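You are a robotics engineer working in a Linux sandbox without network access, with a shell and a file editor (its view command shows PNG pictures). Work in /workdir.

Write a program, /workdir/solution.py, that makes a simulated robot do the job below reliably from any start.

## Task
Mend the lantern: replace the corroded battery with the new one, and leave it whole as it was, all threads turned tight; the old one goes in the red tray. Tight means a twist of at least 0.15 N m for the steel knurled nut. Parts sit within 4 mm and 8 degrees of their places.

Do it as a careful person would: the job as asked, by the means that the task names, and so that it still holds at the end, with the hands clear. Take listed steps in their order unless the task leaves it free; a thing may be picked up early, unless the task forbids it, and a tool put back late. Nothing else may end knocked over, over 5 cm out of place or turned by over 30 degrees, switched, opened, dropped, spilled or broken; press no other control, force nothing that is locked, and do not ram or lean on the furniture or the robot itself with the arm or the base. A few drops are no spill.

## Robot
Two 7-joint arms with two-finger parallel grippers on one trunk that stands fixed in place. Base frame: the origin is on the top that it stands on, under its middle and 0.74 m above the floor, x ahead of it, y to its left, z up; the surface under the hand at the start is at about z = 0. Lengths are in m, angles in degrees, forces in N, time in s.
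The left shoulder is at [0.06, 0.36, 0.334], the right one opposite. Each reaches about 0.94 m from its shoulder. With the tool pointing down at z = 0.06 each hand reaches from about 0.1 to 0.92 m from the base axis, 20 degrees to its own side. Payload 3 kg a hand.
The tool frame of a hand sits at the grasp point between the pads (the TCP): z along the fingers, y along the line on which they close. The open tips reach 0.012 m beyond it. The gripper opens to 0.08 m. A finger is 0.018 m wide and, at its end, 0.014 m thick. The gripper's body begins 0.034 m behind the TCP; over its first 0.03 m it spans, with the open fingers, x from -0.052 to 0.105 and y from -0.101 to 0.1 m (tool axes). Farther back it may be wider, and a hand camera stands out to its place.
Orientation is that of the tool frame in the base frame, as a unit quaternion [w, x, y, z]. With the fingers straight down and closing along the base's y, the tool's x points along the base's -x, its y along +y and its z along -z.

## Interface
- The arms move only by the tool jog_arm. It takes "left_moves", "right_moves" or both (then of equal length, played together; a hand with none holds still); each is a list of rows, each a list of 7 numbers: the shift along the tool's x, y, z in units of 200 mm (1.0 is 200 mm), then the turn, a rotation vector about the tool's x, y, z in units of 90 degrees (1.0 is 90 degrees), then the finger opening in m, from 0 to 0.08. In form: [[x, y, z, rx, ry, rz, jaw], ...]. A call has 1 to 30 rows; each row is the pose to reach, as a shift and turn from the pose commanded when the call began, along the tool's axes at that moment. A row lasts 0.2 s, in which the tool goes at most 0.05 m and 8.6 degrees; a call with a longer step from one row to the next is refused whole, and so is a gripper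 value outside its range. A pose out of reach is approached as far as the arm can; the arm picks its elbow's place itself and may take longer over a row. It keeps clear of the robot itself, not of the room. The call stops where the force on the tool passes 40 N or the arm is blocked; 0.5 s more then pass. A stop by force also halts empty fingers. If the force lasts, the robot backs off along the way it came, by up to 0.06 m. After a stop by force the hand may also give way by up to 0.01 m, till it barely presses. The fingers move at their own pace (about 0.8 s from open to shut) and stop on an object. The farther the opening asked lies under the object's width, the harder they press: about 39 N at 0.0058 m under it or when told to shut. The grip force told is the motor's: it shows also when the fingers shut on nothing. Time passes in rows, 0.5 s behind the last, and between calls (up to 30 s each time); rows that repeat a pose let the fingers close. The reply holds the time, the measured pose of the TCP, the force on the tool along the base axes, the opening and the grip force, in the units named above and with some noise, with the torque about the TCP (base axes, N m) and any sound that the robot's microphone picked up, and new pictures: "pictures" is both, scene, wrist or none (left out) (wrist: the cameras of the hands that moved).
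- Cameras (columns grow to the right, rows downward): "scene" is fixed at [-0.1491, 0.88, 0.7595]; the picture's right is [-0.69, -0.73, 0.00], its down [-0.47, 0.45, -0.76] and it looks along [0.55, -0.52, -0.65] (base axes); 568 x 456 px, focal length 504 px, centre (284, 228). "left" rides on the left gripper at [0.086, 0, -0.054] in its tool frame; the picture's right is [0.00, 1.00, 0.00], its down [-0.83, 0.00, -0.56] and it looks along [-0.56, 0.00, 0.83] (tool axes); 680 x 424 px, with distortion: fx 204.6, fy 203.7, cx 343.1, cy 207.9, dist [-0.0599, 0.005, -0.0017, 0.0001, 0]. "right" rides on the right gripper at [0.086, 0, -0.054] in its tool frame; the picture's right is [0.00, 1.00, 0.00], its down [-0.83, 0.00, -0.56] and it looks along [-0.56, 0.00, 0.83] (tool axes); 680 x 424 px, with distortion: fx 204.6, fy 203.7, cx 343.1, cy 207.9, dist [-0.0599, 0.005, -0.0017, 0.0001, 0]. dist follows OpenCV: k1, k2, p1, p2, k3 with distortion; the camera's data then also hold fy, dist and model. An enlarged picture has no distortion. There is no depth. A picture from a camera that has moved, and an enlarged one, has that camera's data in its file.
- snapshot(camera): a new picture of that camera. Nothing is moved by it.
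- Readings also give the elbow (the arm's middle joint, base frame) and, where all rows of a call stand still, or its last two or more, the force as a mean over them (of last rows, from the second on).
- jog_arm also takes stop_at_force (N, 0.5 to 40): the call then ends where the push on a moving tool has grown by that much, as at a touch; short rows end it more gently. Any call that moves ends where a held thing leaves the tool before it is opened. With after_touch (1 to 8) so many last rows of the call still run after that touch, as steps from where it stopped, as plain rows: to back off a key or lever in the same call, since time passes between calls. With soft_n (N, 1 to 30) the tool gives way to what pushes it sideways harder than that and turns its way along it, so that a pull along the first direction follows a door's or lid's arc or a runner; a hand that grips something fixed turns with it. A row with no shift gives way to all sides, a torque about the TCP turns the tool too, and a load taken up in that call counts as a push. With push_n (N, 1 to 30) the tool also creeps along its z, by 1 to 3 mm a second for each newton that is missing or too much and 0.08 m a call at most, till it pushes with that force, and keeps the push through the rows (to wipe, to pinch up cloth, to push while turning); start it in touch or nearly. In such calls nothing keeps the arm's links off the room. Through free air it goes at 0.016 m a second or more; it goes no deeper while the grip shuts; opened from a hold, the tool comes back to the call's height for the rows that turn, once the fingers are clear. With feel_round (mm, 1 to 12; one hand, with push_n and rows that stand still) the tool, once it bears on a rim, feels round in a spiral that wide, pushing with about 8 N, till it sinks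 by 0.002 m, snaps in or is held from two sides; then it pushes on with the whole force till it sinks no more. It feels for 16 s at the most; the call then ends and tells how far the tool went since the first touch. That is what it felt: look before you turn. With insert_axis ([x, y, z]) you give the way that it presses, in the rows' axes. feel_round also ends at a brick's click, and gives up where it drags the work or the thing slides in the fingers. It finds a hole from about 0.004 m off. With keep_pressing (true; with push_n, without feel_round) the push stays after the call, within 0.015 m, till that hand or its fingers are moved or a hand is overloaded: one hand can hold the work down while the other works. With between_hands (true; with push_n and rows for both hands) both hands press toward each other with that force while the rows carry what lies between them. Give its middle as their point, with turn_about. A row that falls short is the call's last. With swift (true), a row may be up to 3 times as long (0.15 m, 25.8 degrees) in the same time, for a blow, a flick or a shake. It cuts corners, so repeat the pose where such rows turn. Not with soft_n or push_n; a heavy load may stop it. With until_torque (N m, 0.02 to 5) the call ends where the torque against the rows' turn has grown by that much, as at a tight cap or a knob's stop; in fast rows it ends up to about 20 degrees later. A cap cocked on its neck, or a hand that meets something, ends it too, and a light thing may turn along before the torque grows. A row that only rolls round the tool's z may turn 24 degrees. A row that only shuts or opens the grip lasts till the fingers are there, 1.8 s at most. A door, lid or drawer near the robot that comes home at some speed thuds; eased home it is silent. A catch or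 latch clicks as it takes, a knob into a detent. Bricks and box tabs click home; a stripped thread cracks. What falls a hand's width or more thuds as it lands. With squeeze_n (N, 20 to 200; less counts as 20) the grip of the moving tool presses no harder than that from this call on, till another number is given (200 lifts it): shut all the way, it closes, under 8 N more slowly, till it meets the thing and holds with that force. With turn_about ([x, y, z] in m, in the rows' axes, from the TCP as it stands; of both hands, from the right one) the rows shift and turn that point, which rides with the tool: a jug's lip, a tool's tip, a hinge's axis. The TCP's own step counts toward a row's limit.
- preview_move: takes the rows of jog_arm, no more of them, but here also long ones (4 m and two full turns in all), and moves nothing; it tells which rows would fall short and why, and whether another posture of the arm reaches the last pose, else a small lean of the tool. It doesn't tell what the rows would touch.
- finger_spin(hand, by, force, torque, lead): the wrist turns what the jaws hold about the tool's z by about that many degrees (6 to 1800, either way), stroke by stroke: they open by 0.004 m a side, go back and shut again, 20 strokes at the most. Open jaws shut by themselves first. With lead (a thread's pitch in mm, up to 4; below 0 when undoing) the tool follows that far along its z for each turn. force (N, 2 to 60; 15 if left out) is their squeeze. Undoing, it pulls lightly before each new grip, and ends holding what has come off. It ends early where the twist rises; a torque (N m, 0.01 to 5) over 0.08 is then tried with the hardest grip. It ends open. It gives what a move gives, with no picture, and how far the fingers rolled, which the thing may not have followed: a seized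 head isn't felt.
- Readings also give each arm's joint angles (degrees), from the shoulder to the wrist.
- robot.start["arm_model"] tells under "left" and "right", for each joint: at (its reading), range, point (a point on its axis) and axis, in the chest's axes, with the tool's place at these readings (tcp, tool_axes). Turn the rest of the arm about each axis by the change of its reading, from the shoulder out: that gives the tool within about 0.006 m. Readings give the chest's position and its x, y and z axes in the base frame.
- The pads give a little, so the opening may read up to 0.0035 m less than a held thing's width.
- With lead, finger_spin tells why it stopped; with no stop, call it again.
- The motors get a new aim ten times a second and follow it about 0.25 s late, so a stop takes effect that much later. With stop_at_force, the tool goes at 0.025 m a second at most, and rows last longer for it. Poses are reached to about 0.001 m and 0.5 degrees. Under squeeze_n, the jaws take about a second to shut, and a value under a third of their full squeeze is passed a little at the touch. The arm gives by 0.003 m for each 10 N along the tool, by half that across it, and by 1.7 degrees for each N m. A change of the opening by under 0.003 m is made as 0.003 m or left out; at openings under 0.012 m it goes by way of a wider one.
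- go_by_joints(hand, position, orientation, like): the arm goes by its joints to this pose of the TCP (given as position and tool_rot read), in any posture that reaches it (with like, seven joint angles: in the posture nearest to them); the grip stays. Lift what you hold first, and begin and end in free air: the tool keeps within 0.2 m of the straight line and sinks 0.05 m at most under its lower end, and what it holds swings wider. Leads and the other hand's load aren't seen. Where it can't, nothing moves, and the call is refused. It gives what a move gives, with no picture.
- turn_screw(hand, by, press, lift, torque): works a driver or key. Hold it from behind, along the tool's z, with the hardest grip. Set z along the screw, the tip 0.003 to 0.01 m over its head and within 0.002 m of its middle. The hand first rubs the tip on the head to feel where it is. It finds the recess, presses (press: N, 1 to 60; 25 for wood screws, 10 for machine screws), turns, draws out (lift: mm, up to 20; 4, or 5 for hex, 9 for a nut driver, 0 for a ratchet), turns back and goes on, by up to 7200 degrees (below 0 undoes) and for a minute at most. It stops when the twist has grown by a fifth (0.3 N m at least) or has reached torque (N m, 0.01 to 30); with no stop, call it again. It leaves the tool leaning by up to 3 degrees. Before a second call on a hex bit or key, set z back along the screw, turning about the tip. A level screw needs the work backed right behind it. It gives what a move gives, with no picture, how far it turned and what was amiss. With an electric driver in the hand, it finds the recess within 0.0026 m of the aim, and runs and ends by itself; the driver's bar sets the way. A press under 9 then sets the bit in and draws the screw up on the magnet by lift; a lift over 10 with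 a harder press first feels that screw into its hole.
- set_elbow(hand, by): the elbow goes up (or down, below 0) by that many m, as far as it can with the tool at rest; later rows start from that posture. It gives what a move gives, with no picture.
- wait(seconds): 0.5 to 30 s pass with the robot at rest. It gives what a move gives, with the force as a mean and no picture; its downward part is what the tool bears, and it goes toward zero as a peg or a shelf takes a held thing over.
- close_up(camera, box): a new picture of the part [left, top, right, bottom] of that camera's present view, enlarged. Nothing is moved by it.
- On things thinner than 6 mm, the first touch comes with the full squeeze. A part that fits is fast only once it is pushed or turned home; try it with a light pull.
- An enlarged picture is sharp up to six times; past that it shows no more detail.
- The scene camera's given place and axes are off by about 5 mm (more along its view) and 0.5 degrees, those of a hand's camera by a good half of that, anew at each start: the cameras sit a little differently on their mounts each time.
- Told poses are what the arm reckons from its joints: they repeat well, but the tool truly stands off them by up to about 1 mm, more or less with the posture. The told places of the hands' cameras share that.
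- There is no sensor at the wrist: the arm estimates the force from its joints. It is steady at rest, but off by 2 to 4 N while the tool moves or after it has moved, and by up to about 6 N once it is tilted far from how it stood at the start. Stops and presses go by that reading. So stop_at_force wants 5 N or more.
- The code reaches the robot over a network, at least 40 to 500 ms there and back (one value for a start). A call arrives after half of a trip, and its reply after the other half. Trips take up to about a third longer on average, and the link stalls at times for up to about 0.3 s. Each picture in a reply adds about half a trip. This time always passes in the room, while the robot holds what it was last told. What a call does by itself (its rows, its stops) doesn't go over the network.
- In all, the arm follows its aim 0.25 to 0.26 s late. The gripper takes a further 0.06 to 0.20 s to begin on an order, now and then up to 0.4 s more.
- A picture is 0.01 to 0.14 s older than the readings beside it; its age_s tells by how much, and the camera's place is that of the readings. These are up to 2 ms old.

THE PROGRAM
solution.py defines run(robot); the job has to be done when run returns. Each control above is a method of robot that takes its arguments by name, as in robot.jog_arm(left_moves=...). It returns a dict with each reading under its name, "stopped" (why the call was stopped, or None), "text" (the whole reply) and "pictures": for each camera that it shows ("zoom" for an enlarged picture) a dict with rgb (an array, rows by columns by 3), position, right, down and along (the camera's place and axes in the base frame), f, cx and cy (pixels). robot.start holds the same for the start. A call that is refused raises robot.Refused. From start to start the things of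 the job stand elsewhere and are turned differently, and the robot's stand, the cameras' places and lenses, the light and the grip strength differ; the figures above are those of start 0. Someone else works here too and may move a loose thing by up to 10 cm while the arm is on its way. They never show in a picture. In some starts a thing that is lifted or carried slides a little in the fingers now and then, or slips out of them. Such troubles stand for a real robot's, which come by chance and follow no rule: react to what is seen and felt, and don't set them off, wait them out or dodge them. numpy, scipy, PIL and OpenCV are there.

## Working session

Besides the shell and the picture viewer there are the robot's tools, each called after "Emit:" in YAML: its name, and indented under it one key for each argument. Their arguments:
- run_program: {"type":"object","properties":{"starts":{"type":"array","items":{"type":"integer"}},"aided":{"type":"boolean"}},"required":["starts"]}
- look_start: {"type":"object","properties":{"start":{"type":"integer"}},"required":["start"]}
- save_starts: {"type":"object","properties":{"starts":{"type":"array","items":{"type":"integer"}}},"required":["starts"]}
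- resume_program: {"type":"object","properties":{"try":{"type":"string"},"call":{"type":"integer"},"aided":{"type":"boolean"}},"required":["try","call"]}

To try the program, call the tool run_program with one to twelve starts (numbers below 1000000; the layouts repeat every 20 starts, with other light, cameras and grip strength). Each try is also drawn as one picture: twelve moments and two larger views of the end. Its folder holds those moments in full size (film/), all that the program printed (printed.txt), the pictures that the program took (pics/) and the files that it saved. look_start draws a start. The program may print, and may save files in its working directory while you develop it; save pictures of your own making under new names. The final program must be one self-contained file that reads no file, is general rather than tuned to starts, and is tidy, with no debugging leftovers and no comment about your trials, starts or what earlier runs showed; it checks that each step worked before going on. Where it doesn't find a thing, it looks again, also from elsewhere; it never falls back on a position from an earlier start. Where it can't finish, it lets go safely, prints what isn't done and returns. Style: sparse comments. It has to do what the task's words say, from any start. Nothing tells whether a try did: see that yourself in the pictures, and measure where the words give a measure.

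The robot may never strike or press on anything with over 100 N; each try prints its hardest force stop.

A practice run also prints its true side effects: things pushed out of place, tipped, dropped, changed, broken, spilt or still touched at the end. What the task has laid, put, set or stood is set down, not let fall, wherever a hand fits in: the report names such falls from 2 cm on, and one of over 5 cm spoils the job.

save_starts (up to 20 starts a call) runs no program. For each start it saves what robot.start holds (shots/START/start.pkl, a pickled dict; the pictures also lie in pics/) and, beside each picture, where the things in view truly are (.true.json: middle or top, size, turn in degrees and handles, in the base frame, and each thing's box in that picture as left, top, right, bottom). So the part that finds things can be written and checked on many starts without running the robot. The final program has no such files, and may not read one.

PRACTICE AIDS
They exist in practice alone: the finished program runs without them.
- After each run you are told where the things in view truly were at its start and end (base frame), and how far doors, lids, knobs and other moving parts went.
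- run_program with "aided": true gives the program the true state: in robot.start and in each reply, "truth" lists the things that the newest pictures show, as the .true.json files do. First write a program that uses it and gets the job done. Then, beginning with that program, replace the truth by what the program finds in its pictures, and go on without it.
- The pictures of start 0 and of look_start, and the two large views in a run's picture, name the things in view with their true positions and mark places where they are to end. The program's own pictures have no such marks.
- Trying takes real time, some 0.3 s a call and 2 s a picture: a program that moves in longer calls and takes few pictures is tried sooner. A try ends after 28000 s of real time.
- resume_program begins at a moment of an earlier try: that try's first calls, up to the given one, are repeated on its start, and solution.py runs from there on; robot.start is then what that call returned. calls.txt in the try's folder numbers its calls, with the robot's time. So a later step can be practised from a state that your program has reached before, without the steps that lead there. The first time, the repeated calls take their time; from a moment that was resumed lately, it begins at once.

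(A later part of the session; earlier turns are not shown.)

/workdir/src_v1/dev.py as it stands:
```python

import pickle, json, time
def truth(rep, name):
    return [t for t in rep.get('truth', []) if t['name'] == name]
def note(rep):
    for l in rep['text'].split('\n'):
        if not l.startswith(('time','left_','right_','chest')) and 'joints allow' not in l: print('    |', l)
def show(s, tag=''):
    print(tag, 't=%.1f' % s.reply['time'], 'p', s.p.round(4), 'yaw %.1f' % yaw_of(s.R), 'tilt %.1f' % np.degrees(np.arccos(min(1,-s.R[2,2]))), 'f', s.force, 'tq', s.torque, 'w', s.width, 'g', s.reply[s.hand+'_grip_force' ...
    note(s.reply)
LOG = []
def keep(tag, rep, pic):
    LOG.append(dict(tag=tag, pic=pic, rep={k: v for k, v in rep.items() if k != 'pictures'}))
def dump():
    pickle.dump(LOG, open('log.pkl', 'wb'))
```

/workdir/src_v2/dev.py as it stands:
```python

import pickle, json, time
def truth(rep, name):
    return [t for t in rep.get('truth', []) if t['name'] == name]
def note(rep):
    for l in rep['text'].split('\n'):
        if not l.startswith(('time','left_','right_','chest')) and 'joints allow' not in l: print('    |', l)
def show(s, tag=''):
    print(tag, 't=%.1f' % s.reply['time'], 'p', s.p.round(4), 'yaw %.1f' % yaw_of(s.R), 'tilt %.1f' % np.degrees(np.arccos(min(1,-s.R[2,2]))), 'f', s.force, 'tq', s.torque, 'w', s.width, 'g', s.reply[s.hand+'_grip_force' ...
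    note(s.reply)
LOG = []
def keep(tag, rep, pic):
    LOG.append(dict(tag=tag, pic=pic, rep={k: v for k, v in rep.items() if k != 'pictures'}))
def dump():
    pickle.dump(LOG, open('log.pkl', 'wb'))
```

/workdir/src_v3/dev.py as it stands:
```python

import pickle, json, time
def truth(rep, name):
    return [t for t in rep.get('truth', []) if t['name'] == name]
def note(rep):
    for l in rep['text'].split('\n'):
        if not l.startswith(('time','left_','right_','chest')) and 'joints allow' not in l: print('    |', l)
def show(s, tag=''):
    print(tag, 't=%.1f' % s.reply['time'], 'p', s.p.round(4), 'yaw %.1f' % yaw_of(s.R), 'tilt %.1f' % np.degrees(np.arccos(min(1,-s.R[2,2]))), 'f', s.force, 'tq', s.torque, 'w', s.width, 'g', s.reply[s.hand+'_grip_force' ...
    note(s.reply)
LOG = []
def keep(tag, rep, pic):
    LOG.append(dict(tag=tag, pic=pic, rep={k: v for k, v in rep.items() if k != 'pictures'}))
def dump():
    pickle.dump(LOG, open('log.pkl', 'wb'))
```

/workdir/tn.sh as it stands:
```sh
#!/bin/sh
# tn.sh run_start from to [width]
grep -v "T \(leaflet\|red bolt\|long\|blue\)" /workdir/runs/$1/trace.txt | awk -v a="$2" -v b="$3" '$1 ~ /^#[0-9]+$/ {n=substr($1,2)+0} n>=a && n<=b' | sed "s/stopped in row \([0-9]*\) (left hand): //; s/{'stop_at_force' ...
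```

```bash
cd /workdir && ./tn.sh 028_start140 150 260 200; cat lost.py dev.py mc2.py
```

```text
  #150 t382 jog4  [0.3842, 0.3876, 0.1776] yaw -69.5 tilt 0.3 f [0.8, 0.8, -1.1] w 0.0207 q [-26 -24  25]  
SET_DOWN t382
  #151 t385 jog8  [0.3446, 0.1552, 0.1794] yaw -80.3 tilt 0.2 f [-3.2, -0.3, -2.7] w 0.0207 q [ -4 -24  45]  
  #152 t390 jog4 sf15 [0.3458, 0.1555, 0.0551] yaw -79.7 tilt 0.1 f [-0.6, -0.3, -2.2] w 0.0207 q [-8 13 33]  
  #153 t395 jog18 sf6 [0.3452, 0.1555, 0.0152] yaw -79.7 tilt 0.2 f [-2.7, 0.7, -0.6] w 0.0207 q [ 5 22 17] STOP touch 
  #154 t396 jog2  [0.3453, 0.1555, 0.0151] yaw -80.2 tilt 0.3 f [-2.6, 0.6, -1.0] w 0.0286 q [ 5 22 17]  
  #155 t398 jog4  [0.3449, 0.1556, 0.0752] yaw -80.2 tilt 0.3 f [-2.1, 0.3, -0.1] w 0.0286 q [-18   7  48]  
  #156 close_up [277, 168, 413, 253]
    fit NUT see [0.3455 0.1556 0.    ] yaw -83.1 tilt 0.0 moved [0.5 0.5 0. ] -3.1 share 0.91 
REMOVE handle t398
TAKE_OFF handle t398
  #157 t402 jog15  [0.3688, 0.4286, 0.2227] yaw 20.0 tilt 0.4 f [-1.9, 0.6, -1.1] w 0.0286 q [-45 -39  38]  
  #158 t403 jog1 sf15 [0.3689, 0.4281, 0.2225] yaw 20.4 tilt 0.4 f [-2.5, 0.8, -0.6] w 0.0286 q [-45 -39  38]  
  #159 close_up [171, 63, 519, 281]
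    fit LIDDED fit_lantern [ 0.3701  0.4281 -0.    ] yaw -69.7 tilt 0.0 moved [ 0.5 -0.1  0. ] 0.1 share 0.81 
    fit HANDLE see [0.37   0.4283 0.125 ] yaw -69.9 tilt 0.0 moved [-0.1  0.2  0. ] -0.2 share 0.97 
  #160 t405 jog1  [0.3689, 0.4278, 0.2078] yaw 19.9 tilt 0.3 f [-3.3, 1.4, 0.4] w 0.0286 q [-47 -37  40]  
  #161 t408 jog12 sf7 [0.3696, 0.4284, 0.1631] yaw 19.9 tilt 0.3 f [-2.7, 0.4, -0.4] w 0.0286 q [-48 -27  44]  
  #162 t410 jog2  [0.3696, 0.4285, 0.1632] yaw 20.2 tilt 0.3 f [-1.5, 0.7, 0.4] w 0.0161 q [-48 -27  44]  
  #163 snapshot 
    parking [0.15   0.6651 0.    ] rest 0 tip 0 lean 0 effort 0.04 0.7s
  #164 t413 jog7  [0.37, 0.4283, 0.2004] yaw 20.3 tilt 0.2 f [-1.5, 1.4, -3.6] w 0.0161 q [-46 -35  40]  
SET_DOWN t413
  #165 t415 jog10  [0.275, 0.5938, 0.2135] yaw 25.7 tilt 0.3 f [-1.2, 1.0, 0.7] w 0.0 q [-67 -33  23] STOP the held thing left the tool;  heard: thud
!! Trouble the held thing left the tool; the commanded pose is now the measured one
RECOVER t415
FREE_HAND t415
  #166 t416 jog1  [0.2749, 0.5938, 0.2134] yaw 25.7 tilt 0.3 f [-0.9, 0.7, 0.7] w 0.0 q [-67 -33  23]  
  #167 t417 jog2  [0.2749, 0.5938, 0.2134] yaw 25.7 tilt 0.3 f [-1.0, 0.7, 0.7] w 0.0079 q [-67 -33  23]  
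  #168 t419 jog5  [0.2746, 0.5935, 0.2539] yaw 25.7 tilt 0.3 f [-2.6, 2.2, -0.7] w 0.0079 q [-66 -39  21]  
FIND handle t419
  #169 t424 jog21  [0.3126, 0.6533, 0.3304] yaw -122.6 tilt 0.3 f [-2.1, -0.9, -0.7] w 0.0079 q [-37 -29 -12]  
  #170 close_up [132, 29, 540, 283]
  #171 t428 jog16  [0.2167, 0.6151, 0.3296] yaw -2.2 tilt 0.1 f [-0.5, 2.9, -2.2] w 0.0079 q [-67 -47   8]  
  #172 close_up [163, 61, 489, 265]
  #173 t432 jog16  [0.3073, 0.5312, 0.33] yaw 117.3 tilt 0.1 f [-2.7, -1.1, -1.8] w 0.0079 q [-84 -63  42]  
  #174 close_up [155, 35, 552, 282]
    cands handle half 0.13 3.6s [0.63 0.76 r1 [311 606  25]] [0.17 0.30 r4 [298 600  26]] [0.17 0.29 r0 [302 599  26]] [0.15 0.30 r2 [321 600  42]]
EXAMINE handle t432
  #175 t444 jog30  [0.3506, 0.6542, 0.3298] yaw -110.0 tilt 0.1 f [-2.4, 1.2, -1.4] w 0.0079 q [-48 -23   2]  
  #176 t445 jog2  [0.3523, 0.6623, 0.3297] yaw -125.7 tilt 0.3 f [-0.8, 1.5, 0.0] w 0.0079 q [-47 -22   1]  
  #177 close_up [238, 106, 449, 237]
  #178 t449 jog17  [0.2412, 0.6137, 0.3301] yaw -5.3 tilt 0.4 f [-1.7, 1.7, 2.2] w 0.0079 q [-71 -46  16]  
  #179 close_up [247, 115, 433, 230]
  #180 t454 jog16  [0.3405, 0.5423, 0.3298] yaw 114.4 tilt 0.2 f [-1.2, 1.7, -2.5] w 0.0079 q [-90 -60  48]  
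  #181 close_up [244, 108, 448, 236]
    cands handle half 0.025 4.4s [0.65 0.76 r1 [311 606  25]] [0.17 0.29 r4 [305 603  26]] [0.12 0.22 r2 [305 623  42]] [0.12 0.21 r0 [302 599  26]]
REMOVE handle t454
    grip 433 [34.  0.  4.] w 0.0237 lean 40 effort 0.01 togo 6.5 0.1s
SET_RIGHT handle t454
    grip 433 [34.  0.  4.] w 0.0237 lean 40 effort 0.01 togo 6.5 0.1s
LIFT handle t454
  #182 t466 jog30  [0.3538, 0.6186, 0.1646] yaw -116.4 tilt 34.2 f [0.3, 0.1, 1.5] w 0.0361 q [-82  12  43]  
  #183 t468 jog5  [0.3578, 0.6328, 0.142] yaw -149.9 tilt 40.0 f [-0.9, 0.5, -2.9] w 0.0361 q [-84  24  46]  
  #184 t470 jog1 sf15 [0.3579, 0.6329, 0.1068] yaw -149.7 tilt 40.0 f [-0.8, 1.3, -0.9] w 0.0361 q [-82  28  43]  
  #185 close_up [245, 130, 442, 253]
    fit HANDLE see [0.2968 0.5979 0.0419] yaw 30.4 tilt 140.0 moved [-2.5 -1.3  0. ] 0.1 share 0.65 
  #186 t472 jog1  [0.3465, 0.6273, 0.0947] yaw -149.7 tilt 40.0 f [-0.3, 0.0, -1.0] w 0.0361 q [-83  28  42]  
  #187 t475 jog12 sf7 [0.3219, 0.6128, 0.0608] yaw -149.7 tilt 40.0 f [1.0, 1.3, 1.2] w 0.0361 q [-83  30  40]  
  #188 t477 jog2  [0.3218, 0.6128, 0.0606] yaw -149.8 tilt 40.1 f [1.7, 1.5, 1.2] w 0.024 q [-83  30  40]  
  #189 t478 jog4  [0.3219, 0.6126, 0.0806] yaw -149.8 tilt 40.1 f [-0.8, 0.6, -2.0] w 0.024 q [-84  27  42]  
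PARK t478
!! Trouble no free place for the handle
RECOVER t478
FREE_HAND t478
PARK t478
!! Trouble no free place for the handle
RECOVER t478
FREE_HAND t478
PARK t478
!! Trouble no free place for the handle
RECOVER t478
FREE_HAND t478
PARK t478
!! Trouble no free place for the handle
RECOVER t478
FREE_HAND t478
PARK t478
!! Trouble no free place for the handle
RECOVER t478
FREE_HAND t478
PARK t478
!! Trouble no free place for the handle
RECOVER t478
FREE_HAND t478
PARK t478
!! Trouble no free place for the handle
RECOVER t478
FREE_HAND t478
PARK t478
!! Trouble no free place for the handle
RECOVER t478
FREE_HAND t478
PARK t478
!! Trouble no free place for the handle
!! Trouble no free place for the handle
FREE_HAND t478
PARK t478
!! Trouble no free place for the handle
from dev import *
def finds(run): return pickle.load(open(f'runs/{run}/finds.pkl','rb'))
def setup(run,f):
    job=Job(FakeRobot(int(run.split('start')[1]))); job.lens.mount=f['mount'].copy(); job.lens.cast=f['cast']
    for p,q in zip(job.parts,f['poses']): p.pose=Pose(*q) if q else None
    job.mounted=[job.parts[i] for i in f['mounted']]
    V=[View(loadpic(pic_path('runs/'+run,c)),job.lens,[(hand_shape(h[0]),Pose(h[1],h[2]))]) for c,h in zip(f['views'],f['hands'])]
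    return job,job.parts[f['part']],V
if __name__=='__main__':
    for s in (101,105,107,112,113,116,117):
        run=f'022_start{s}'; L=open(f'runs/{run}/trace.txt').read().split('\n')
        for i,l in enumerate(L):
            if l.startswith('FAILED') and 'nowhere' in l:
                j=max(k for k in range(i) if L[k].startswith('DROP')); name=L[j].split()[-1]
                call=next(int(x.split()[0][1:]) for x in L[j:] if x.startswith('  #'))
                print(s,L[j],call,[x.strip() for x in L[j:i] if x.startswith('      T') and name in x][:4])
                print('    ',[x.strip()[:200] for x in L[j:i] if 'cands' in x][:2])
import json, pickle, glob, sys, time
for f in ('motion','camera','shape','parts','bench','plan','look','job'): exec(open(f'/workdir/src/{f}.py').read())
from PIL import Image
np.set_printoptions(precision=4,suppress=True,linewidth=200)
def loadpic(path):
    d=json.load(open(path.replace('.png','.json'))); d['rgb']=np.array(Image.open(path).convert('RGB')); return d
def draw(view, items, others=(), scale=1, crop=None, spacing=3):
    im=cv2.resize(view.rgb.astype(np.uint8),None,fx=scale,fy=scale,interpolation=cv2.INTER_CUBIC)
    allp=[]
    for shape,pose in items:
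        P,_,_=shape.outline(pose,view,spacing,[*others,*[i for i in items if i[0] is not shape or i[1] is not pose]])
        uv=(view.project(P)+0.5)*scale-0.5; allp.append(uv)
        for u,v in uv: cv2.circle(im,(int(round(u*8)),int(round(v*8))),4,(0,255,255),-1,cv2.LINE_AA,3)
    if crop:
        a=np.vstack(allp)
        if len(a):
            lo=np.maximum(a.min(0)-crop,0).astype(int); hi=(a.max(0)+crop).astype(int); im=im[lo[1]:hi[1],lo[0]:hi[0]]
    return im
def sheet(ims,out,cols=3,w=600,h=420,labels=None):
    M=np.zeros((h*((len(ims)+cols-1)//cols),w*cols,3),np.uint8)
    for k,im in enumerate(ims):
        s=min(w/im.shape[1],h/im.shape[0]); im=cv2.resize(im,(int(im.shape[1]*s),int(im.shape[0]*s)),interpolation=cv2.INTER_AREA if s<1 else cv2.INTER_CUBIC).copy()
        if labels: cv2.putText(im,str(labels[k]),(3,14),0,0.45,(255,255,0),1,cv2.LINE_AA)
        M[k//cols*h:k//cols*h+im.shape[0],k%cols*w:k%cols*w+im.shape[1]]=im
    Image.fromarray(M).save(out)
def onto(shape,P):
    d=shape.b-shape.a; t=np.clip(np.einsum('pek,ek->pe',P[:,None]-shape.a,d)/np.sum(d*d,1),0,1)
    Q=shape.a+t[...,None]*d; k=np.argmin(np.sum((Q-P[:,None])**2,2),1); return Q[np.arange(len(P)),k]
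def dimfit(make,dims,free,groups,calibrate=True,stages=(0.002,0.002,0.001,0.001,0.0005,0.0005,0,0),sig=3.0):
    """groups: [pose,views,doubt,others]"""
    dims=dict(dims); nd=len(free); mounts=[]
    for g in groups:
        if not any(g[1][0].lens.mount is m for m in mounts): mounts.append(g[1][0].lens.mount)
    for reach in stages:
        S=make(**dims); Sd=[make(**{**dims,k:dims[k]+0.05}) for k in free]
        prior=np.concatenate([np.full(nd,sig)]+[MOUNT if calibrate else np.full(6,1e-9)]*len(mounts)+[g[2] for g in groups]); n=len(prior)
        H=np.eye(n); gr=np.zeros(n); st=[]
        for gi,(pose,views,doubt,others) in enumerate(groups):
            mi=[i for i,m in enumerate(mounts) if m is views[0].lens.mount][0]
            for v in views:
                scale=v.focal[0]/np.linalg.norm(pose.place(S.corners.mean(0))-v.camera().p); span=int(np.clip(reach*scale,2,30))
                P,ac,ti=S.outline(pose,v,3,others(pose) if callable(others) else others)
                if len(P)<5: continue
                uv=v.project(P); off,w=nearest_edges(v,uv,ac,ti,span); Pl=pose.local(P)
                J=np.zeros((len(P),n))
                for k in range(nd): J[:,k]=np.sum((v.project(pose.place(onto(Sd[k],Pl)))-uv)*ac,1)/0.05
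                for k,d in enumerate(np.eye(6)*1e-5):
                    J[:,nd+6*mi+k]=np.sum((v.project(P,d)-uv)*ac,1)*1e5
                    J[:,nd+6*len(mounts)+6*gi+k]=np.sum((v.project(pose.nudged(d).place(Pl))-uv)*ac,1)*1e5
                J*=prior; W=w/(1+(off/(0.35*span))**2)/span
                H+=J.T@(J*W[:,None]); gr+=J.T@(off*W); st.append((round(float(np.mean((w>0)&(abs(off)<1))),2),round(float(np.median(abs(off[w>0]))),2)))
        step=np.linalg.solve(H,gr)*prior
        for k,name in enumerate(free): dims[name]+=step[k]
        for mi,m in enumerate(mounts): m+=step[nd+6*mi:nd+6*mi+6]
        for gi,g in enumerate(groups): o=nd+6*len(mounts)+6*gi; g[0]=g[0].nudged(step[o:o+6])
    sd=np.sqrt(np.diag(np.linalg.inv(H)))*prior
    print({k:(round(float(dims[k]),2),round(float(sd[i]),2)) for i,k in enumerate(free)}); print(st)
    for m in mounts: print('mount',m)
    for g in groups: print('  pose',g[0].p,round(g[0].yaw,2),round(tilt(g[0]),2))
    return dims
def shape_by(name):
    sc=Scene(None)
    if name in ('WHOLE','LIDDED','HOODED'): return joined(*[sc.body,sc.hood,sc.handle,*sc.nuts][:{'WHOLE':5,'LIDDED':3,'HOODED':2}[name]])
    return globals()[name]
def load_fit(run,f):
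    lens=Lens(); lens.mount=f['mount'].copy(); lens.cast=f['cast']
    V=[]
    for c,h in zip(f['views'],f['hands']):
        path=pic_path(run,c)
        V.append(View(loadpic(path),lens,[(hand_shape(h[0]),Pose(h[1],h[2]))]))
    return shape_by(f['shape']),Pose(*f['out']),V,[(shape_by(n),Pose(p,R)) for n,p,R in f['others']]
def show_fits(items,cols=3,hand=False,w=680,h=424):
    ims=[];labels=[]
    for run,call,*k in items:
        run='runs/'+run; F=[f for f in pickle.load(open(run+'/fits.pkl','rb')) if f['call']==call]
        f=F[k[0] if k else -1]; S,P,V,O=load_fit(run,f); v=V[-1]
        im=draw(v,[(S,P)],O,spacing=7)
        if hand:
            hs,hp=v.hidden_by[0]; v.hidden_by=[]
            for u,w_ in v.project(hs.outline(hp,v,7)[0]): cv2.circle(im,(int(u),int(w_)),1,(255,255,0),-1)
        ims.append(im); labels.append(f"{run[5:]} {call} {f['shape']} {f['share']:.2f}")
    sheet(ims,'v/m.png',cols,w,h,labels)
def pic_path(run,c):
    calls=[int(l.split()[0]) for l in open(run+'/calls.txt') if l.split()[-1] in ('snapshot','close_up')]
    files=sorted((p for p in glob.glob(run+'/pics/*.png') if '/000_' not in p),key=lambda p:int(p.split('/')[-1].split('_')[0]))
    return files[calls.index(c)]
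def tilt(p): return np.degrees(np.arccos(np.clip(p.R[2,2],-1,1)))
class FakeRobot:
    def __init__(s,k): s.start=pickle.load(open(f'/workdir/shots/{k%20}/start.pkl','rb'))
def snaps(run): return [int(l.split()[0]) for l in open(run+'/calls.txt') if l.split()[-1]=='snapshot']
def replay_survey(run):
    run='runs/'+run; job=Job(FakeRobot(int(run.split('start')[1])))
    calls=snaps(run)[:3]; it=iter(calls)
    def look_from(tool,*things): return View(loadpic(pic_path(run,next(it))),job.lens,[(hand_shape(0.08),tool)])
    job.look_from=look_from; job.survey(); return job
def map_image(job,things=None,scale=3):
    b=job.bench; h=np.max([b.height,*[b.cover(*t) for t in (job.things() if things is None else things)]],0)
    im=cv2.applyColorMap((np.sqrt(h/0.28)*255).clip(0,255).astype(np.uint8),cv2.COLORMAP_VIRIDIS)[...,::-1]; im[h==0]=235
    im=cv2.resize(im[::-1,::-1].copy(),None,fx=scale,fy=scale,interpolation=cv2.INTER_NEAREST)
    def px(p): i,j=b.index(np.array([*p[:2],0.])); return (int((h.shape[1]-1-j+.5)*scale),int((h.shape[0]-1-i+.5)*scale))
    cv2.circle(im,px(job.arm.shoulder),int(0.31/b.CELL*scale),(255,0,0),1)
    return im,px
from lost import *
import sys
def scene(run):
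    """stripped lantern at its work place, parked parts as at the last find/fit of the run"""
    k=int(run.split('start')[1]); job=Job(FakeRobot(k))
    b=Bench.__new__(Bench); b.cells=grid(job.arm.shoulder[:2] + [0.3, 0.0], (0.36, 0.55), b.CELL, 0.0); b.height=pickle.load(open(f'runs/{run}/height.pkl','rb')); job.bench=b
    return job
def states(run):
    F=pickle.load(open(f'runs/{run}/fits.pkl','rb')); out={}
    names={'NUT':[5,6],'HANDLE':[4],'HOOD':[3],'BRIDGE':[2],'BATTERY':[1,7],'TRAY':[8]}
    for f in F:
        if f['by']=='see_hold' and f['shape'] not in out: out[f['shape']]=f
    return out
def sample(runs,n,seed=0):
    rng=np.random.default_rng(seed); S=[]
    for run in runs:
        job=scene(run)
        for name,f in states(run).items():
            others=[(globals()[s] if s!='OTHER' else HOLLOW_TRAY,Pose(p,R)) for s,p,R in f['others']]
            body=[p for s,p in others if s is BODY][0]
            part={'NUT':job.nuts[0],'HANDLE':job.handle,'HOOD':job.hood,'BRIDGE':job.bridge,'BATTERY':job.new}[name]
            h=np.max([job.bench.height,*[job.bench.cover(*t) for t in others]],0); got=0
            while got<n:
                r=rng.integers(len(part.rests)); pose=standing(*(body.p[:2]+rng.normal(0,0.1,2)),0,rng.uniform(0,360))@part.rests[r]
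                if np.any((job.bench.cover(part.shape,pose)>0)&(h>0)): continue
                S.append((run,name,pose.p,pose.R,[(s,p,R) for s,p,R in f['others']])); got+=1
    return S
def evaluate(S,cls=Job):
    job=None; res={}
    job=scene(S[0][0]); last=None; ok=[]
    for run,name,p,R,others in S:
        if run!=last: job.bench.height=pickle.load(open(f'runs/{run}/height.pkl','rb')); last=run
        part={'NUT':job.nuts[0],'HANDLE':job.handle,'HOOD':job.hood,'BRIDGE':job.bridge,'BATTERY':job.new}[name]
        th=[(globals()[s] if s!='OTHER' else HOLLOW_TRAY,Pose(p_,R_)) for s,p_,R_ in others]
        job.things=lambda *w: th; part.pose=Pose(p,R)
        g=job.best_grip(part); res.setdefault(name,[]).append(g is not None); ok.append(g is not None)
    print({k:round(np.mean(v),2) for k,v in res.items()},round(np.mean(ok),3),flush=True); return ok
if __name__=='__main__':
    S=sample([f'024_start{k}' for k in range(120,132)],5); pickle.dump(S,open('S.pkl','wb')); print(len(S))
    t=time.time(); evaluate(S); print(time.time()-t)
```

```bash
cd /workdir && ./tn.sh 028_start147 225 340 200; ls runs/028_start147 runs/028_start147/film
```

```text
  #225 t534 jog3  [0.3809, 0.7382, 0.1522] yaw 130.1 tilt 20.2 f [2.0, 0.8, -0.8] w 0.0591 q [-60  11   5]  
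  #226 close_up [256, 140, 431, 250]
    fit BATTERY see [0.4045 0.709  0.    ] yaw 40.2 tilt 0.0 moved [-0.4 -1.   0. ] 0.2 share 1.00 
EXAMINE new battery t534
  #227 t541 jog30  [0.4284, 0.76, 0.3278] yaw -69.2 tilt 4.2 f [0.0, 0.6, 0.4] w 0.0591 q [-48   0  -1]  
  #228 t543 jog7  [0.4446, 0.7659, 0.3302] yaw -124.8 tilt 0.2 f [-0.3, 1.1, 1.2] w 0.0591 q [-46   2   0]  
  #229 close_up [226, 106, 458, 251]
  #230 t547 jog17  [0.3351, 0.7143, 0.3304] yaw -4.2 tilt 0.3 f [0.9, 1.5, 2.6] w 0.0591 q [-55 -17   3]  
  #231 close_up [238, 115, 443, 243]
  #232 t551 jog16  [0.4339, 0.6458, 0.3298] yaw 115.6 tilt 0.3 f [1.2, -0.8, 1.3] w 0.0591 q [-63 -14  25]  
  #233 close_up [231, 108, 459, 250]
    cands new battery half 0.025 1.8s [0.49 0.74 r0 [405 709  52]] [0.10 0.22 r3 [412 711  52]] [0.10 0.22 r3 [412 711  52]] [0.09 0.18 r1 [402 702  23]]
    grip 0 [  0.   0. 100.] w 0.047 lean 0 effort 0.06 togo 0.0 0.1s
LIFT new battery t551
  #234 t556 jog11  [0.4051, 0.7085, 0.1593] yaw 40.2 tilt 0.2 f [2.0, -0.2, 0.7] w 0.0591 q [-62   7  16]  
  #235 t557 jog1 sf15 [0.4052, 0.7084, 0.1592] yaw 40.2 tilt 0.3 f [1.5, 0.4, -0.3] w 0.0591 q [-62   7  16]  
  #236 close_up [234, 125, 455, 262]
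    fit BATTERY see [0.4052 0.7091 0.    ] yaw 40.2 tilt 0.0 moved [0.3 0.3 0. ] -0.4 share 0.99 
  #237 t558 jog1  [0.4051, 0.709, 0.1439] yaw 40.2 tilt 0.3 f [1.4, 1.0, 2.0] w 0.0591 q [-62   9  16]  
  #238 t561 jog12 sf7 [0.4055, 0.7093, 0.0997] yaw 40.2 tilt 0.3 f [0.1, 0.8, 1.2] w 0.0591 q [-63  16  16]  
  #239 t563 jog2  [0.4049, 0.7092, 0.1001] yaw 40.5 tilt 0.2 f [1.1, -0.8, 0.5] w 0.0469 q [-63  16  17]  
  #240 close_up [187, 147, 499, 342]
    fit BATTERY sight [0.4048 0.709  0.0006] yaw 40.2 tilt 0.1 moved [-0.6 -0.8  0.4] -0.3 share 0.96 
  #241 t564 jog4  [0.4055, 0.7096, 0.1198] yaw 40.5 tilt 0.2 f [0.2, 0.3, -4.3] w 0.0469 q [-64  13  18]  
PUT_ON new battery t564
  #242 t566 jog20  [0.4056, 0.7089, 0.2707] yaw 40.3 tilt 0.3 f [0.2, 0.4, 1.5] w 0.0056 q [-64  -6  18] STOP the held thing left the tool;  
!! Trouble the held thing left the tool; the commanded pose is now the measured one
RECOVER t566
FREE_HAND t566
  #243 t567 jog1  [0.4057, 0.709, 0.2708] yaw 40.3 tilt 0.3 f [0.3, 0.5, 1.0] w 0.0 q [-64  -6  18]  
  #244 t568 jog2  [0.4057, 0.7091, 0.2707] yaw 40.3 tilt 0.3 f [0.2, 0.5, 1.1] w 0.0079 q [-64  -6  18]  
  #245 t570 jog4  [0.4055, 0.709, 0.3109] yaw 40.3 tilt 0.3 f [1.8, 0.8, 1.2] w 0.0079 q [-63  -9  17]  
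FIND new battery t570
  #246 t575 jog22  [0.4461, 0.7666, 0.3307] yaw -124.8 tilt 0.2 f [0.4, 0.6, 1.8] w 0.0079 q [-54   2   8]  
  #247 close_up [134, 30, 542, 285]
  #248 t579 jog17  [0.3355, 0.7143, 0.3303] yaw -4.5 tilt 0.2 f [1.2, 1.5, 1.6] w 0.0079 q [-65 -17  12]  
  #249 close_up [176, 68, 502, 271]
  #250 t583 jog16  [0.4357, 0.645, 0.3296] yaw 115.3 tilt 0.1 f [1.2, 1.5, 0.7] w 0.0079 q [-77 -16  37]  
  #251 close_up [160, 40, 550, 284]
    cands new battery half 0.13 8.4s [0.54 0.86 r1 [441 799  23]] [0.39 0.85 r2 [441 799  23]] [0.38 0.78 r2 [440 794  23]] [0.37 0.71 r1 [440 794  23]]
EXAMINE new battery t583
  #252 t598 jog30  [0.4453, 0.814, 0.3301] yaw -113.4 tilt 0.1 f [0.5, 1.4, 1.2] w 0.0079 q [-76   9  28]  
  #253 t599 jog1  [0.4446, 0.8204, 0.3302] yaw -120.9 tilt 0.2 f [1.1, 0.0, 1.0] w 0.0079 q [-76  10  28]  
  #254 close_up [234, 77, 461, 219]
  #255 t603 jog16  [0.3709, 0.8, 0.3299] yaw -0.9 tilt 0.3 f [0.7, 1.0, 0.6] w 0.0079 q [-72  -2  17]  
  #256 close_up [250, 118, 434, 232]
  #257 t607 jog16  [0.4751, 0.7379, 0.3301] yaw 119.2 tilt 0.0 f [1.3, 0.2, 1.5] w 0.0079 q [-61   3  19]  
  #258 close_up [239, 107, 453, 241]
    cands new battery half 0.025 1.7s [0.55 0.77 r1 [441 798  23]] [0.39 0.71 r2 [441 798  23]] [0.37 0.68 r1 [440 794  23]] [0.35 0.69 r2 [440 794  23]]
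REFIT new battery t607
PICK_UP new battery t607
SET_RIGHT new battery t607
    grip 539 [-19.   0.   7.] w 0.047 lean 20 effort 1.51 togo 7.6 0.1s
LIFT new battery t607
  #259 t611 jog7  [0.426, 0.7346, 0.2197] yaw 76.2 tilt 19.9 f [0.4, -0.4, 1.5] w 0.0594 q [-62   0  16]  
  #260 t617 jog4 sf15 [0.4259, 0.734, 0.0982] yaw 76.4 tilt 19.8 f [1.5, 1.1, 0.8] w 0.0594 q [-56  19   6]  
  #261 close_up [233, 152, 454, 290]
    fit BATTERY see [0.4288 0.7487 0.0234] yaw 76.3 tilt 90.0 moved [-0.3  1.3  0. ] -0.1 share 0.99 
  #262 t618 jog1  [0.427, 0.7402, 0.0843] yaw 76.3 tilt 19.8 f [0.8, 0.4, 1.2] w 0.0594 q [-55  22   4]  
  #263 t621 jog12 sf7 [0.43, 0.7549, 0.0427] yaw 76.3 tilt 19.8 f [0.7, 0.1, 2.6] w 0.0594 q [-53  30   0]  
  #264 t623 jog2  [0.4299, 0.7544, 0.0425] yaw 76.4 tilt 20.1 f [0.2, 0.0, 1.7] w 0.0469 q [-52  30   0]  
  #265 t624 jog4  [0.4298, 0.7548, 0.0615] yaw 76.4 tilt 19.9 f [1.2, -0.2, -3.9] w 0.0469 q [-55  27   2]  
PARK t624
    parking [0.1906 0.2421 0.0234] rest 2 tip 40 lean 50 effort 0.06 1.0s
SET_DOWN t624
  #266 t632 jog30  [0.2161, 0.2567, 0.293] yaw 2.5 tilt 47.7 f [1.2, 1.4, -3.1] w 0.0469 q [  6 -58  52]  
  #267 t633 jog1  [0.2024, 0.2567, 0.2969] yaw 0.6 tilt 50.1 f [1.2, -0.8, -2.1] w 0.0469 q [ 10 -60  53]  
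  #268 t641 jog5 sf15 [0.2028, 0.2574, 0.1026] yaw -0.2 tilt 49.9 f [2.5, 0.0, -5.9] w 0.0469 q [-18 -32  93]  
  #269 t645 jog18 sf6 [0.2024, 0.2575, 0.0641] yaw -0.3 tilt 49.9 f [1.1, 0.5, -2.8] w 0.0469 q [-36 -32 112] STOP touch 
  #270 t647 jog2  [0.2023, 0.2578, 0.0642] yaw -0.2 tilt 50.1 f [1.1, 1.0, 0.7] w 0.0591 q [-36 -32 112]  
  #271 t648 jog4  [0.2026, 0.2113, 0.1031] yaw -0.2 tilt 50.1 f [3.0, 1.5, 2.4] w 0.0591 q [-24 -31  99]  
  #272 close_up [178, 149, 426, 303]
    fit BATTERY see [0.1967 0.2327 0.0234] yaw 110.0 tilt 90.0 moved [ 6.1 -9.4  0. ] 0.0 share 0.26 
!! Trouble the new battery is not where it was
RECOVER t648
FREE_HAND t648
  #273 t649 jog1  [0.2027, 0.2114, 0.1029] yaw -0.2 tilt 50.1 f [2.8, 1.4, 2.4] w 0.0591 q [-24 -31 100]  
  #274 t650 jog2  [0.2028, 0.2114, 0.1029] yaw 0.3 tilt 50.1 f [2.9, 0.4, 3.0] w 0.067 q [-25 -31 100]  
  #275 t652 jog5  [0.2029, 0.1799, 0.129] yaw 0.2 tilt 50.1 f [2.3, 1.0, 2.2] w 0.067 q [-21 -31  94]  
FIND new battery t652
  #276 t658 jog30  [0.3065, 0.215, 0.3204] yaw -171.1 tilt 7.1 f [1.3, 0.6, 1.0] w 0.067 q [ 43 -45 -10]  
  #277 t660 jog4  [0.3284, 0.2253, 0.3304] yaw 160.9 tilt 0.2 f [1.3, 0.3, 0.7] w 0.067 q [ 48 -49 -19]  
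  #278 close_up [152, 66, 507, 288]
  #279 t664 jog17  [0.3544, 0.3051, 0.3299] yaw -78.6 tilt 0.1 f [1.7, 0.5, 1.4] w 0.067 q [ 13 -47  -3]  
  #280 close_up [68, 18, 454, 259]
  #281 t668 jog16  [0.2571, 0.1339, 0.3297] yaw 40.9 tilt 0.1 f [0.4, -0.4, 1.3] w 0.067 q [  2 -61  40]  
  #282 close_up [203, 28, 616, 286]
    cands new battery half 0.13 4.0s [0.07 0.16 r1 [103 384  23]] [0.07 0.16 r3 [241 266  52]] [0.06 0.15 r1 [105 379  23]] [0.06 0.15 r3 [241 266  52]]
EXAMINE new battery t668
  #283 t678 jog24  [0.3032, 0.5348, 0.33] yaw -140.4 tilt 0.1 f [1.3, 0.3, 0.2] w 0.067 q [  7 -58 -37]  
  #284 close_up [248, 188, 429, 301]
  #285 t682 jog17  [-0.0503, 0.5924, 0.3297] yaw -20.1 tilt 0.3 f [1.2, 0.1, 2.1] w 0.067 q [-63 -77 -41]  
  #286 close_up [186, 177, 365, 289]
  #287 t689 jog30  [0.3191, 0.2142, 0.3295] yaw 115.0 tilt 0.5 f [2.1, 1.4, 0.8] w 0.067 q [ 60 -53 -27]  
  #288 t690 jog2  [0.2923, 0.1706, 0.3306] yaw 99.7 tilt 0.1 f [1.1, 0.5, 0.4] w 0.067 q [ 75 -55 -32]  
  #289 close_up [329, 190, 497, 295]
    cands new battery half 0.025 2.0s [0.05 0.11 r1 [108 363  23]] [0.04 0.14 r1 [105 370  23]] [0.04 0.12 r2 [112 358  23]] [0.03 0.08 r1 [112 345  23]]
EXAMINE new battery t690
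  #290 t699 jog9  [0.3322, 0.2347, 0.3301] yaw 162.6 tilt 0.4 f [0.2, -0.6, 1.1] w 0.067 q [ 54 -52 -26]  
  #291 close_up [231, 124, 447, 259]
  #292 t703 jog16  [0.3562, 0.3135, 0.3292] yaw -77.2 tilt 0.1 f [2.2, 0.5, 2.4] w 0.067 q [ 19 -47  -9]  
  #293 close_up [152, 84, 375, 223]
  #294 t707 jog16  [0.2623, 0.1384, 0.3296] yaw 42.6 tilt 0.0 f [0.7, -0.6, 0.9] w 0.067 q [  8 -56  35]  
  #295 close_up [294, 106, 528, 252]
    cands new battery half 0.025 2.4s [0.69 0.88 r1 [226 294  23]] [0.67 0.85 r1 [221 292  23]] [0.57 0.86 r2 [221 292  23]] [0.48 0.80 r2 [226 294  23]]
REFIT new battery t707
PICK_UP new battery t707
SET_RIGHT new battery t707
    grip 607 [-22.   0.  96.] w 0.047 lean 30 effort 0.51 togo 4.6 0.2s
LIFT new battery t707
  #296 t712 jog9  [0.294, 0.3231, 0.1293] yaw 23.1 tilt 30.1 f [1.4, 0.9, 0.8] w 0.0591 q [-10 -13  13]  
  #297 t714 jog1 sf15 [0.2939, 0.3224, 0.0976] yaw 23.1 tilt 29.9 f [2.5, 0.9, 0.3] w 0.0591 q [-10  -6  13]  
  #298 close_up [194, 61, 496, 250]
    fit BATTERY see [0.1783 0.2745 0.0235] yaw 23.1 tilt 90.0 moved [0.5 1.  0. ] 0.1 share 0.98 
  #299 t715 jog1  [0.2877, 0.3212, 0.0841] yaw 23.2 tilt 29.9 f [1.4, 2.1, 0.2] w 0.0591 q [-10  -3  13]  
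  #300 t718 jog12 sf7 [0.2755, 0.3154, 0.062] yaw 23.1 tilt 29.9 f [4.1, 1.8, 8.9] w 0.0591 q [-8  1 14] STOP touch  
!! Trouble the hand met something at the new battery
RECOVER t718
FREE_HAND t718
  #301 t718 jog1  [0.2756, 0.3156, 0.062] yaw 23.1 tilt 29.9 f [1.5, -0.6, 1.0] w 0.0591 q [-8  1 14]  
  #302 t720 jog2  [0.2756, 0.3156, 0.0623] yaw 23.0 tilt 29.7 f [1.2, 1.4, 2.4] w 0.067 q [-8  1 14]  
  #303 t721 jog5  [0.2943, 0.3238, 0.0965] yaw 23.1 tilt 29.7 f [0.2, 0.7, 1.2] w 0.067 q [-10  -6  12]  
REFIT new battery t721
PICK_UP new battery t721
SET_RIGHT new battery t721
    grip none
!! Trouble the new battery is out of reach
RECOVER t721
FREE_HAND t721
  #304 t722 jog1  [0.2947, 0.3242, 0.0965] yaw 23.1 tilt 29.7 f [0.4, -0.4, 2.3] w 0.067 q [-10  -6  12]  
  #305 t724 jog2  [0.2943, 0.324, 0.0964] yaw 23.1 tilt 29.8 f [1.2, 0.0, 1.9] w 0.0749 q [-10  -6  12]  
  #306 t725 jog5  [0.3128, 0.3319, 0.1312] yaw 23.1 tilt 29.8 f [0.7, 0.2, 0.6] w 0.0749 q [-11 -10  11]  
REFIT new battery t725
PICK_UP new battery t725
SET_RIGHT new battery t725
    grip none
!! Trouble the new battery is out of reach
RECOVER t725
FREE_HAND t725
  #307 t726 jog1  [0.3125, 0.332, 0.1311] yaw 23.1 tilt 29.8 f [0.8, 0.0, 0.8] w 0.0749 q [-11 -10  11]  
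  #308 t727 jog2  [0.3125, 0.332, 0.131] yaw 23.1 tilt 29.8 f [0.8, 0.1, 0.8] w 0.0799 q [-11 -10  11]  
  #309 t729 jog5  [0.3307, 0.3401, 0.1657] yaw 23.1 tilt 29.8 f [1.8, 0.4, 1.6] w 0.0799 q [-12 -14  10]  
REFIT new battery t729
PICK_UP new battery t729
SET_RIGHT new battery t729
    grip none
!! Trouble the new battery is out of reach
RECOVER t729
FREE_HAND t729
  #310 t730 jog1  [0.3309, 0.3402, 0.1658] yaw 23.1 tilt 29.8 f [1.8, -0.1, 1.5] w 0.0799 q [-12 -14  10]  
  #311 t731 jog2  [0.3309, 0.3402, 0.1658] yaw 23.0 tilt 29.7 f [1.8, -0.1, 1.5] w 0.0799 q [-12 -14  10]  
  #312 t732 jog4  [0.3484, 0.3486, 0.2005] yaw 23.1 tilt 29.7 f [0.6, 0.1, 1.5] w 0.0799 q [-12 -16   9]  
REFIT new battery t732
PICK_UP new battery t732
SET_RIGHT new battery t732
    grip none
!! Trouble the new battery is out of reach
RECOVER t732
FREE_HAND t732
  #313 t733 jog1  [0.3484, 0.3485, 0.2003] yaw 23.1 tilt 29.7 f [0.6, 0.2, 1.5] w 0.0799 q [-12 -16   9]  
  #314 t734 jog2  [0.3484, 0.3485, 0.2003] yaw 23.1 tilt 29.7 f [0.6, 0.1, 1.5] w 0.0799 q [-12 -16   9]  
  #315 t736 jog5  [0.3667, 0.357, 0.235] yaw 23.1 tilt 29.8 f [0.0, 0.3, 0.4] w 0.0799 q [-13 -17   8]  
REFIT new battery t736
PICK_UP new battery t736
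SET_RIGHT new battery t736
    grip none
!! Trouble the new battery is out of reach
RECOVER t736
FREE_HAND t736
  #316 t737 jog1  [0.3667, 0.3569, 0.2349] yaw 23.0 tilt 29.7 f [0.1, 0.3, 0.5] w 0.0799 q [-13 -17   8]  
  #317 t738 jog2  [0.3667, 0.357, 0.2349] yaw 23.0 tilt 29.7 f [0.1, 0.3, 0.5] w 0.0799 q [-13 -17   8]  
  #318 t739 jog5  [0.3848, 0.3654, 0.2697] yaw 23.0 tilt 29.7 f [1.4, -0.5, 1.6] w 0.0799 q [-14 -16   7]  
REFIT new battery t739
PICK_UP new battery t739
SET_RIGHT new battery t739
    grip none
!! Trouble the new battery is out of reach
RECOVER t739
FREE_HAND t739
  #319 t740 jog1  [0.3848, 0.3654, 0.2696] yaw 23.0 tilt 29.7 f [1.4, -0.5, 1.6] w 0.0799 q [-14 -16   7]  
  #320 t741 jog2  [0.3848, 0.3654, 0.2696] yaw 23.0 tilt 29.7 f [1.4, -0.5, 1.6] w 0.0799 q [-14 -16   7]  
  #321 t743 jog4  [0.4033, 0.3731, 0.3043] yaw 23.0 tilt 29.7 f [0.3, 0.2, 2.4] w 0.0799 q [-14 -16   7]  
REFIT new battery t743
PICK_UP new battery t743
SET_RIGHT new battery t743
    grip none
!! Trouble the new battery is out of reach
!! Trouble the new battery is out of reach
FREE_HAND t743
  #322 t744 jog1  [0.4032, 0.3729, 0.3041] yaw 23.0 tilt 29.7 f [0.3, 0.2, 2.5] w 0.0799 q [-14 -16   7]  
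  #323 t744 jog2  [0.4033, 0.3729, 0.3041] yaw 23.0 tilt 29.7 f [0.4, 0.2, 2.4] w 0.0799 q [-14 -16   7]  
  #324 t746 jog4  [0.4217, 0.3819, 0.3385] yaw 23.1 tilt 29.8 f [1.8, 1.1, 1.3] w 0.0799 q [-14 -14   6]  
runs/028_start147:
calls.txt
film
film.png
finds.pkl
fits.pkl
height.pkl
pics
printed.txt
solution.py
trace.txt

runs/028_start147/film:
00_0s.png
01_31s.png
02_58s.png
03_94s.png
04_135s.png
05_176s.png
06_217s.png
07_275s.png
08_356s.png
09_496s.png
10_632s.png
11_746s.png
```

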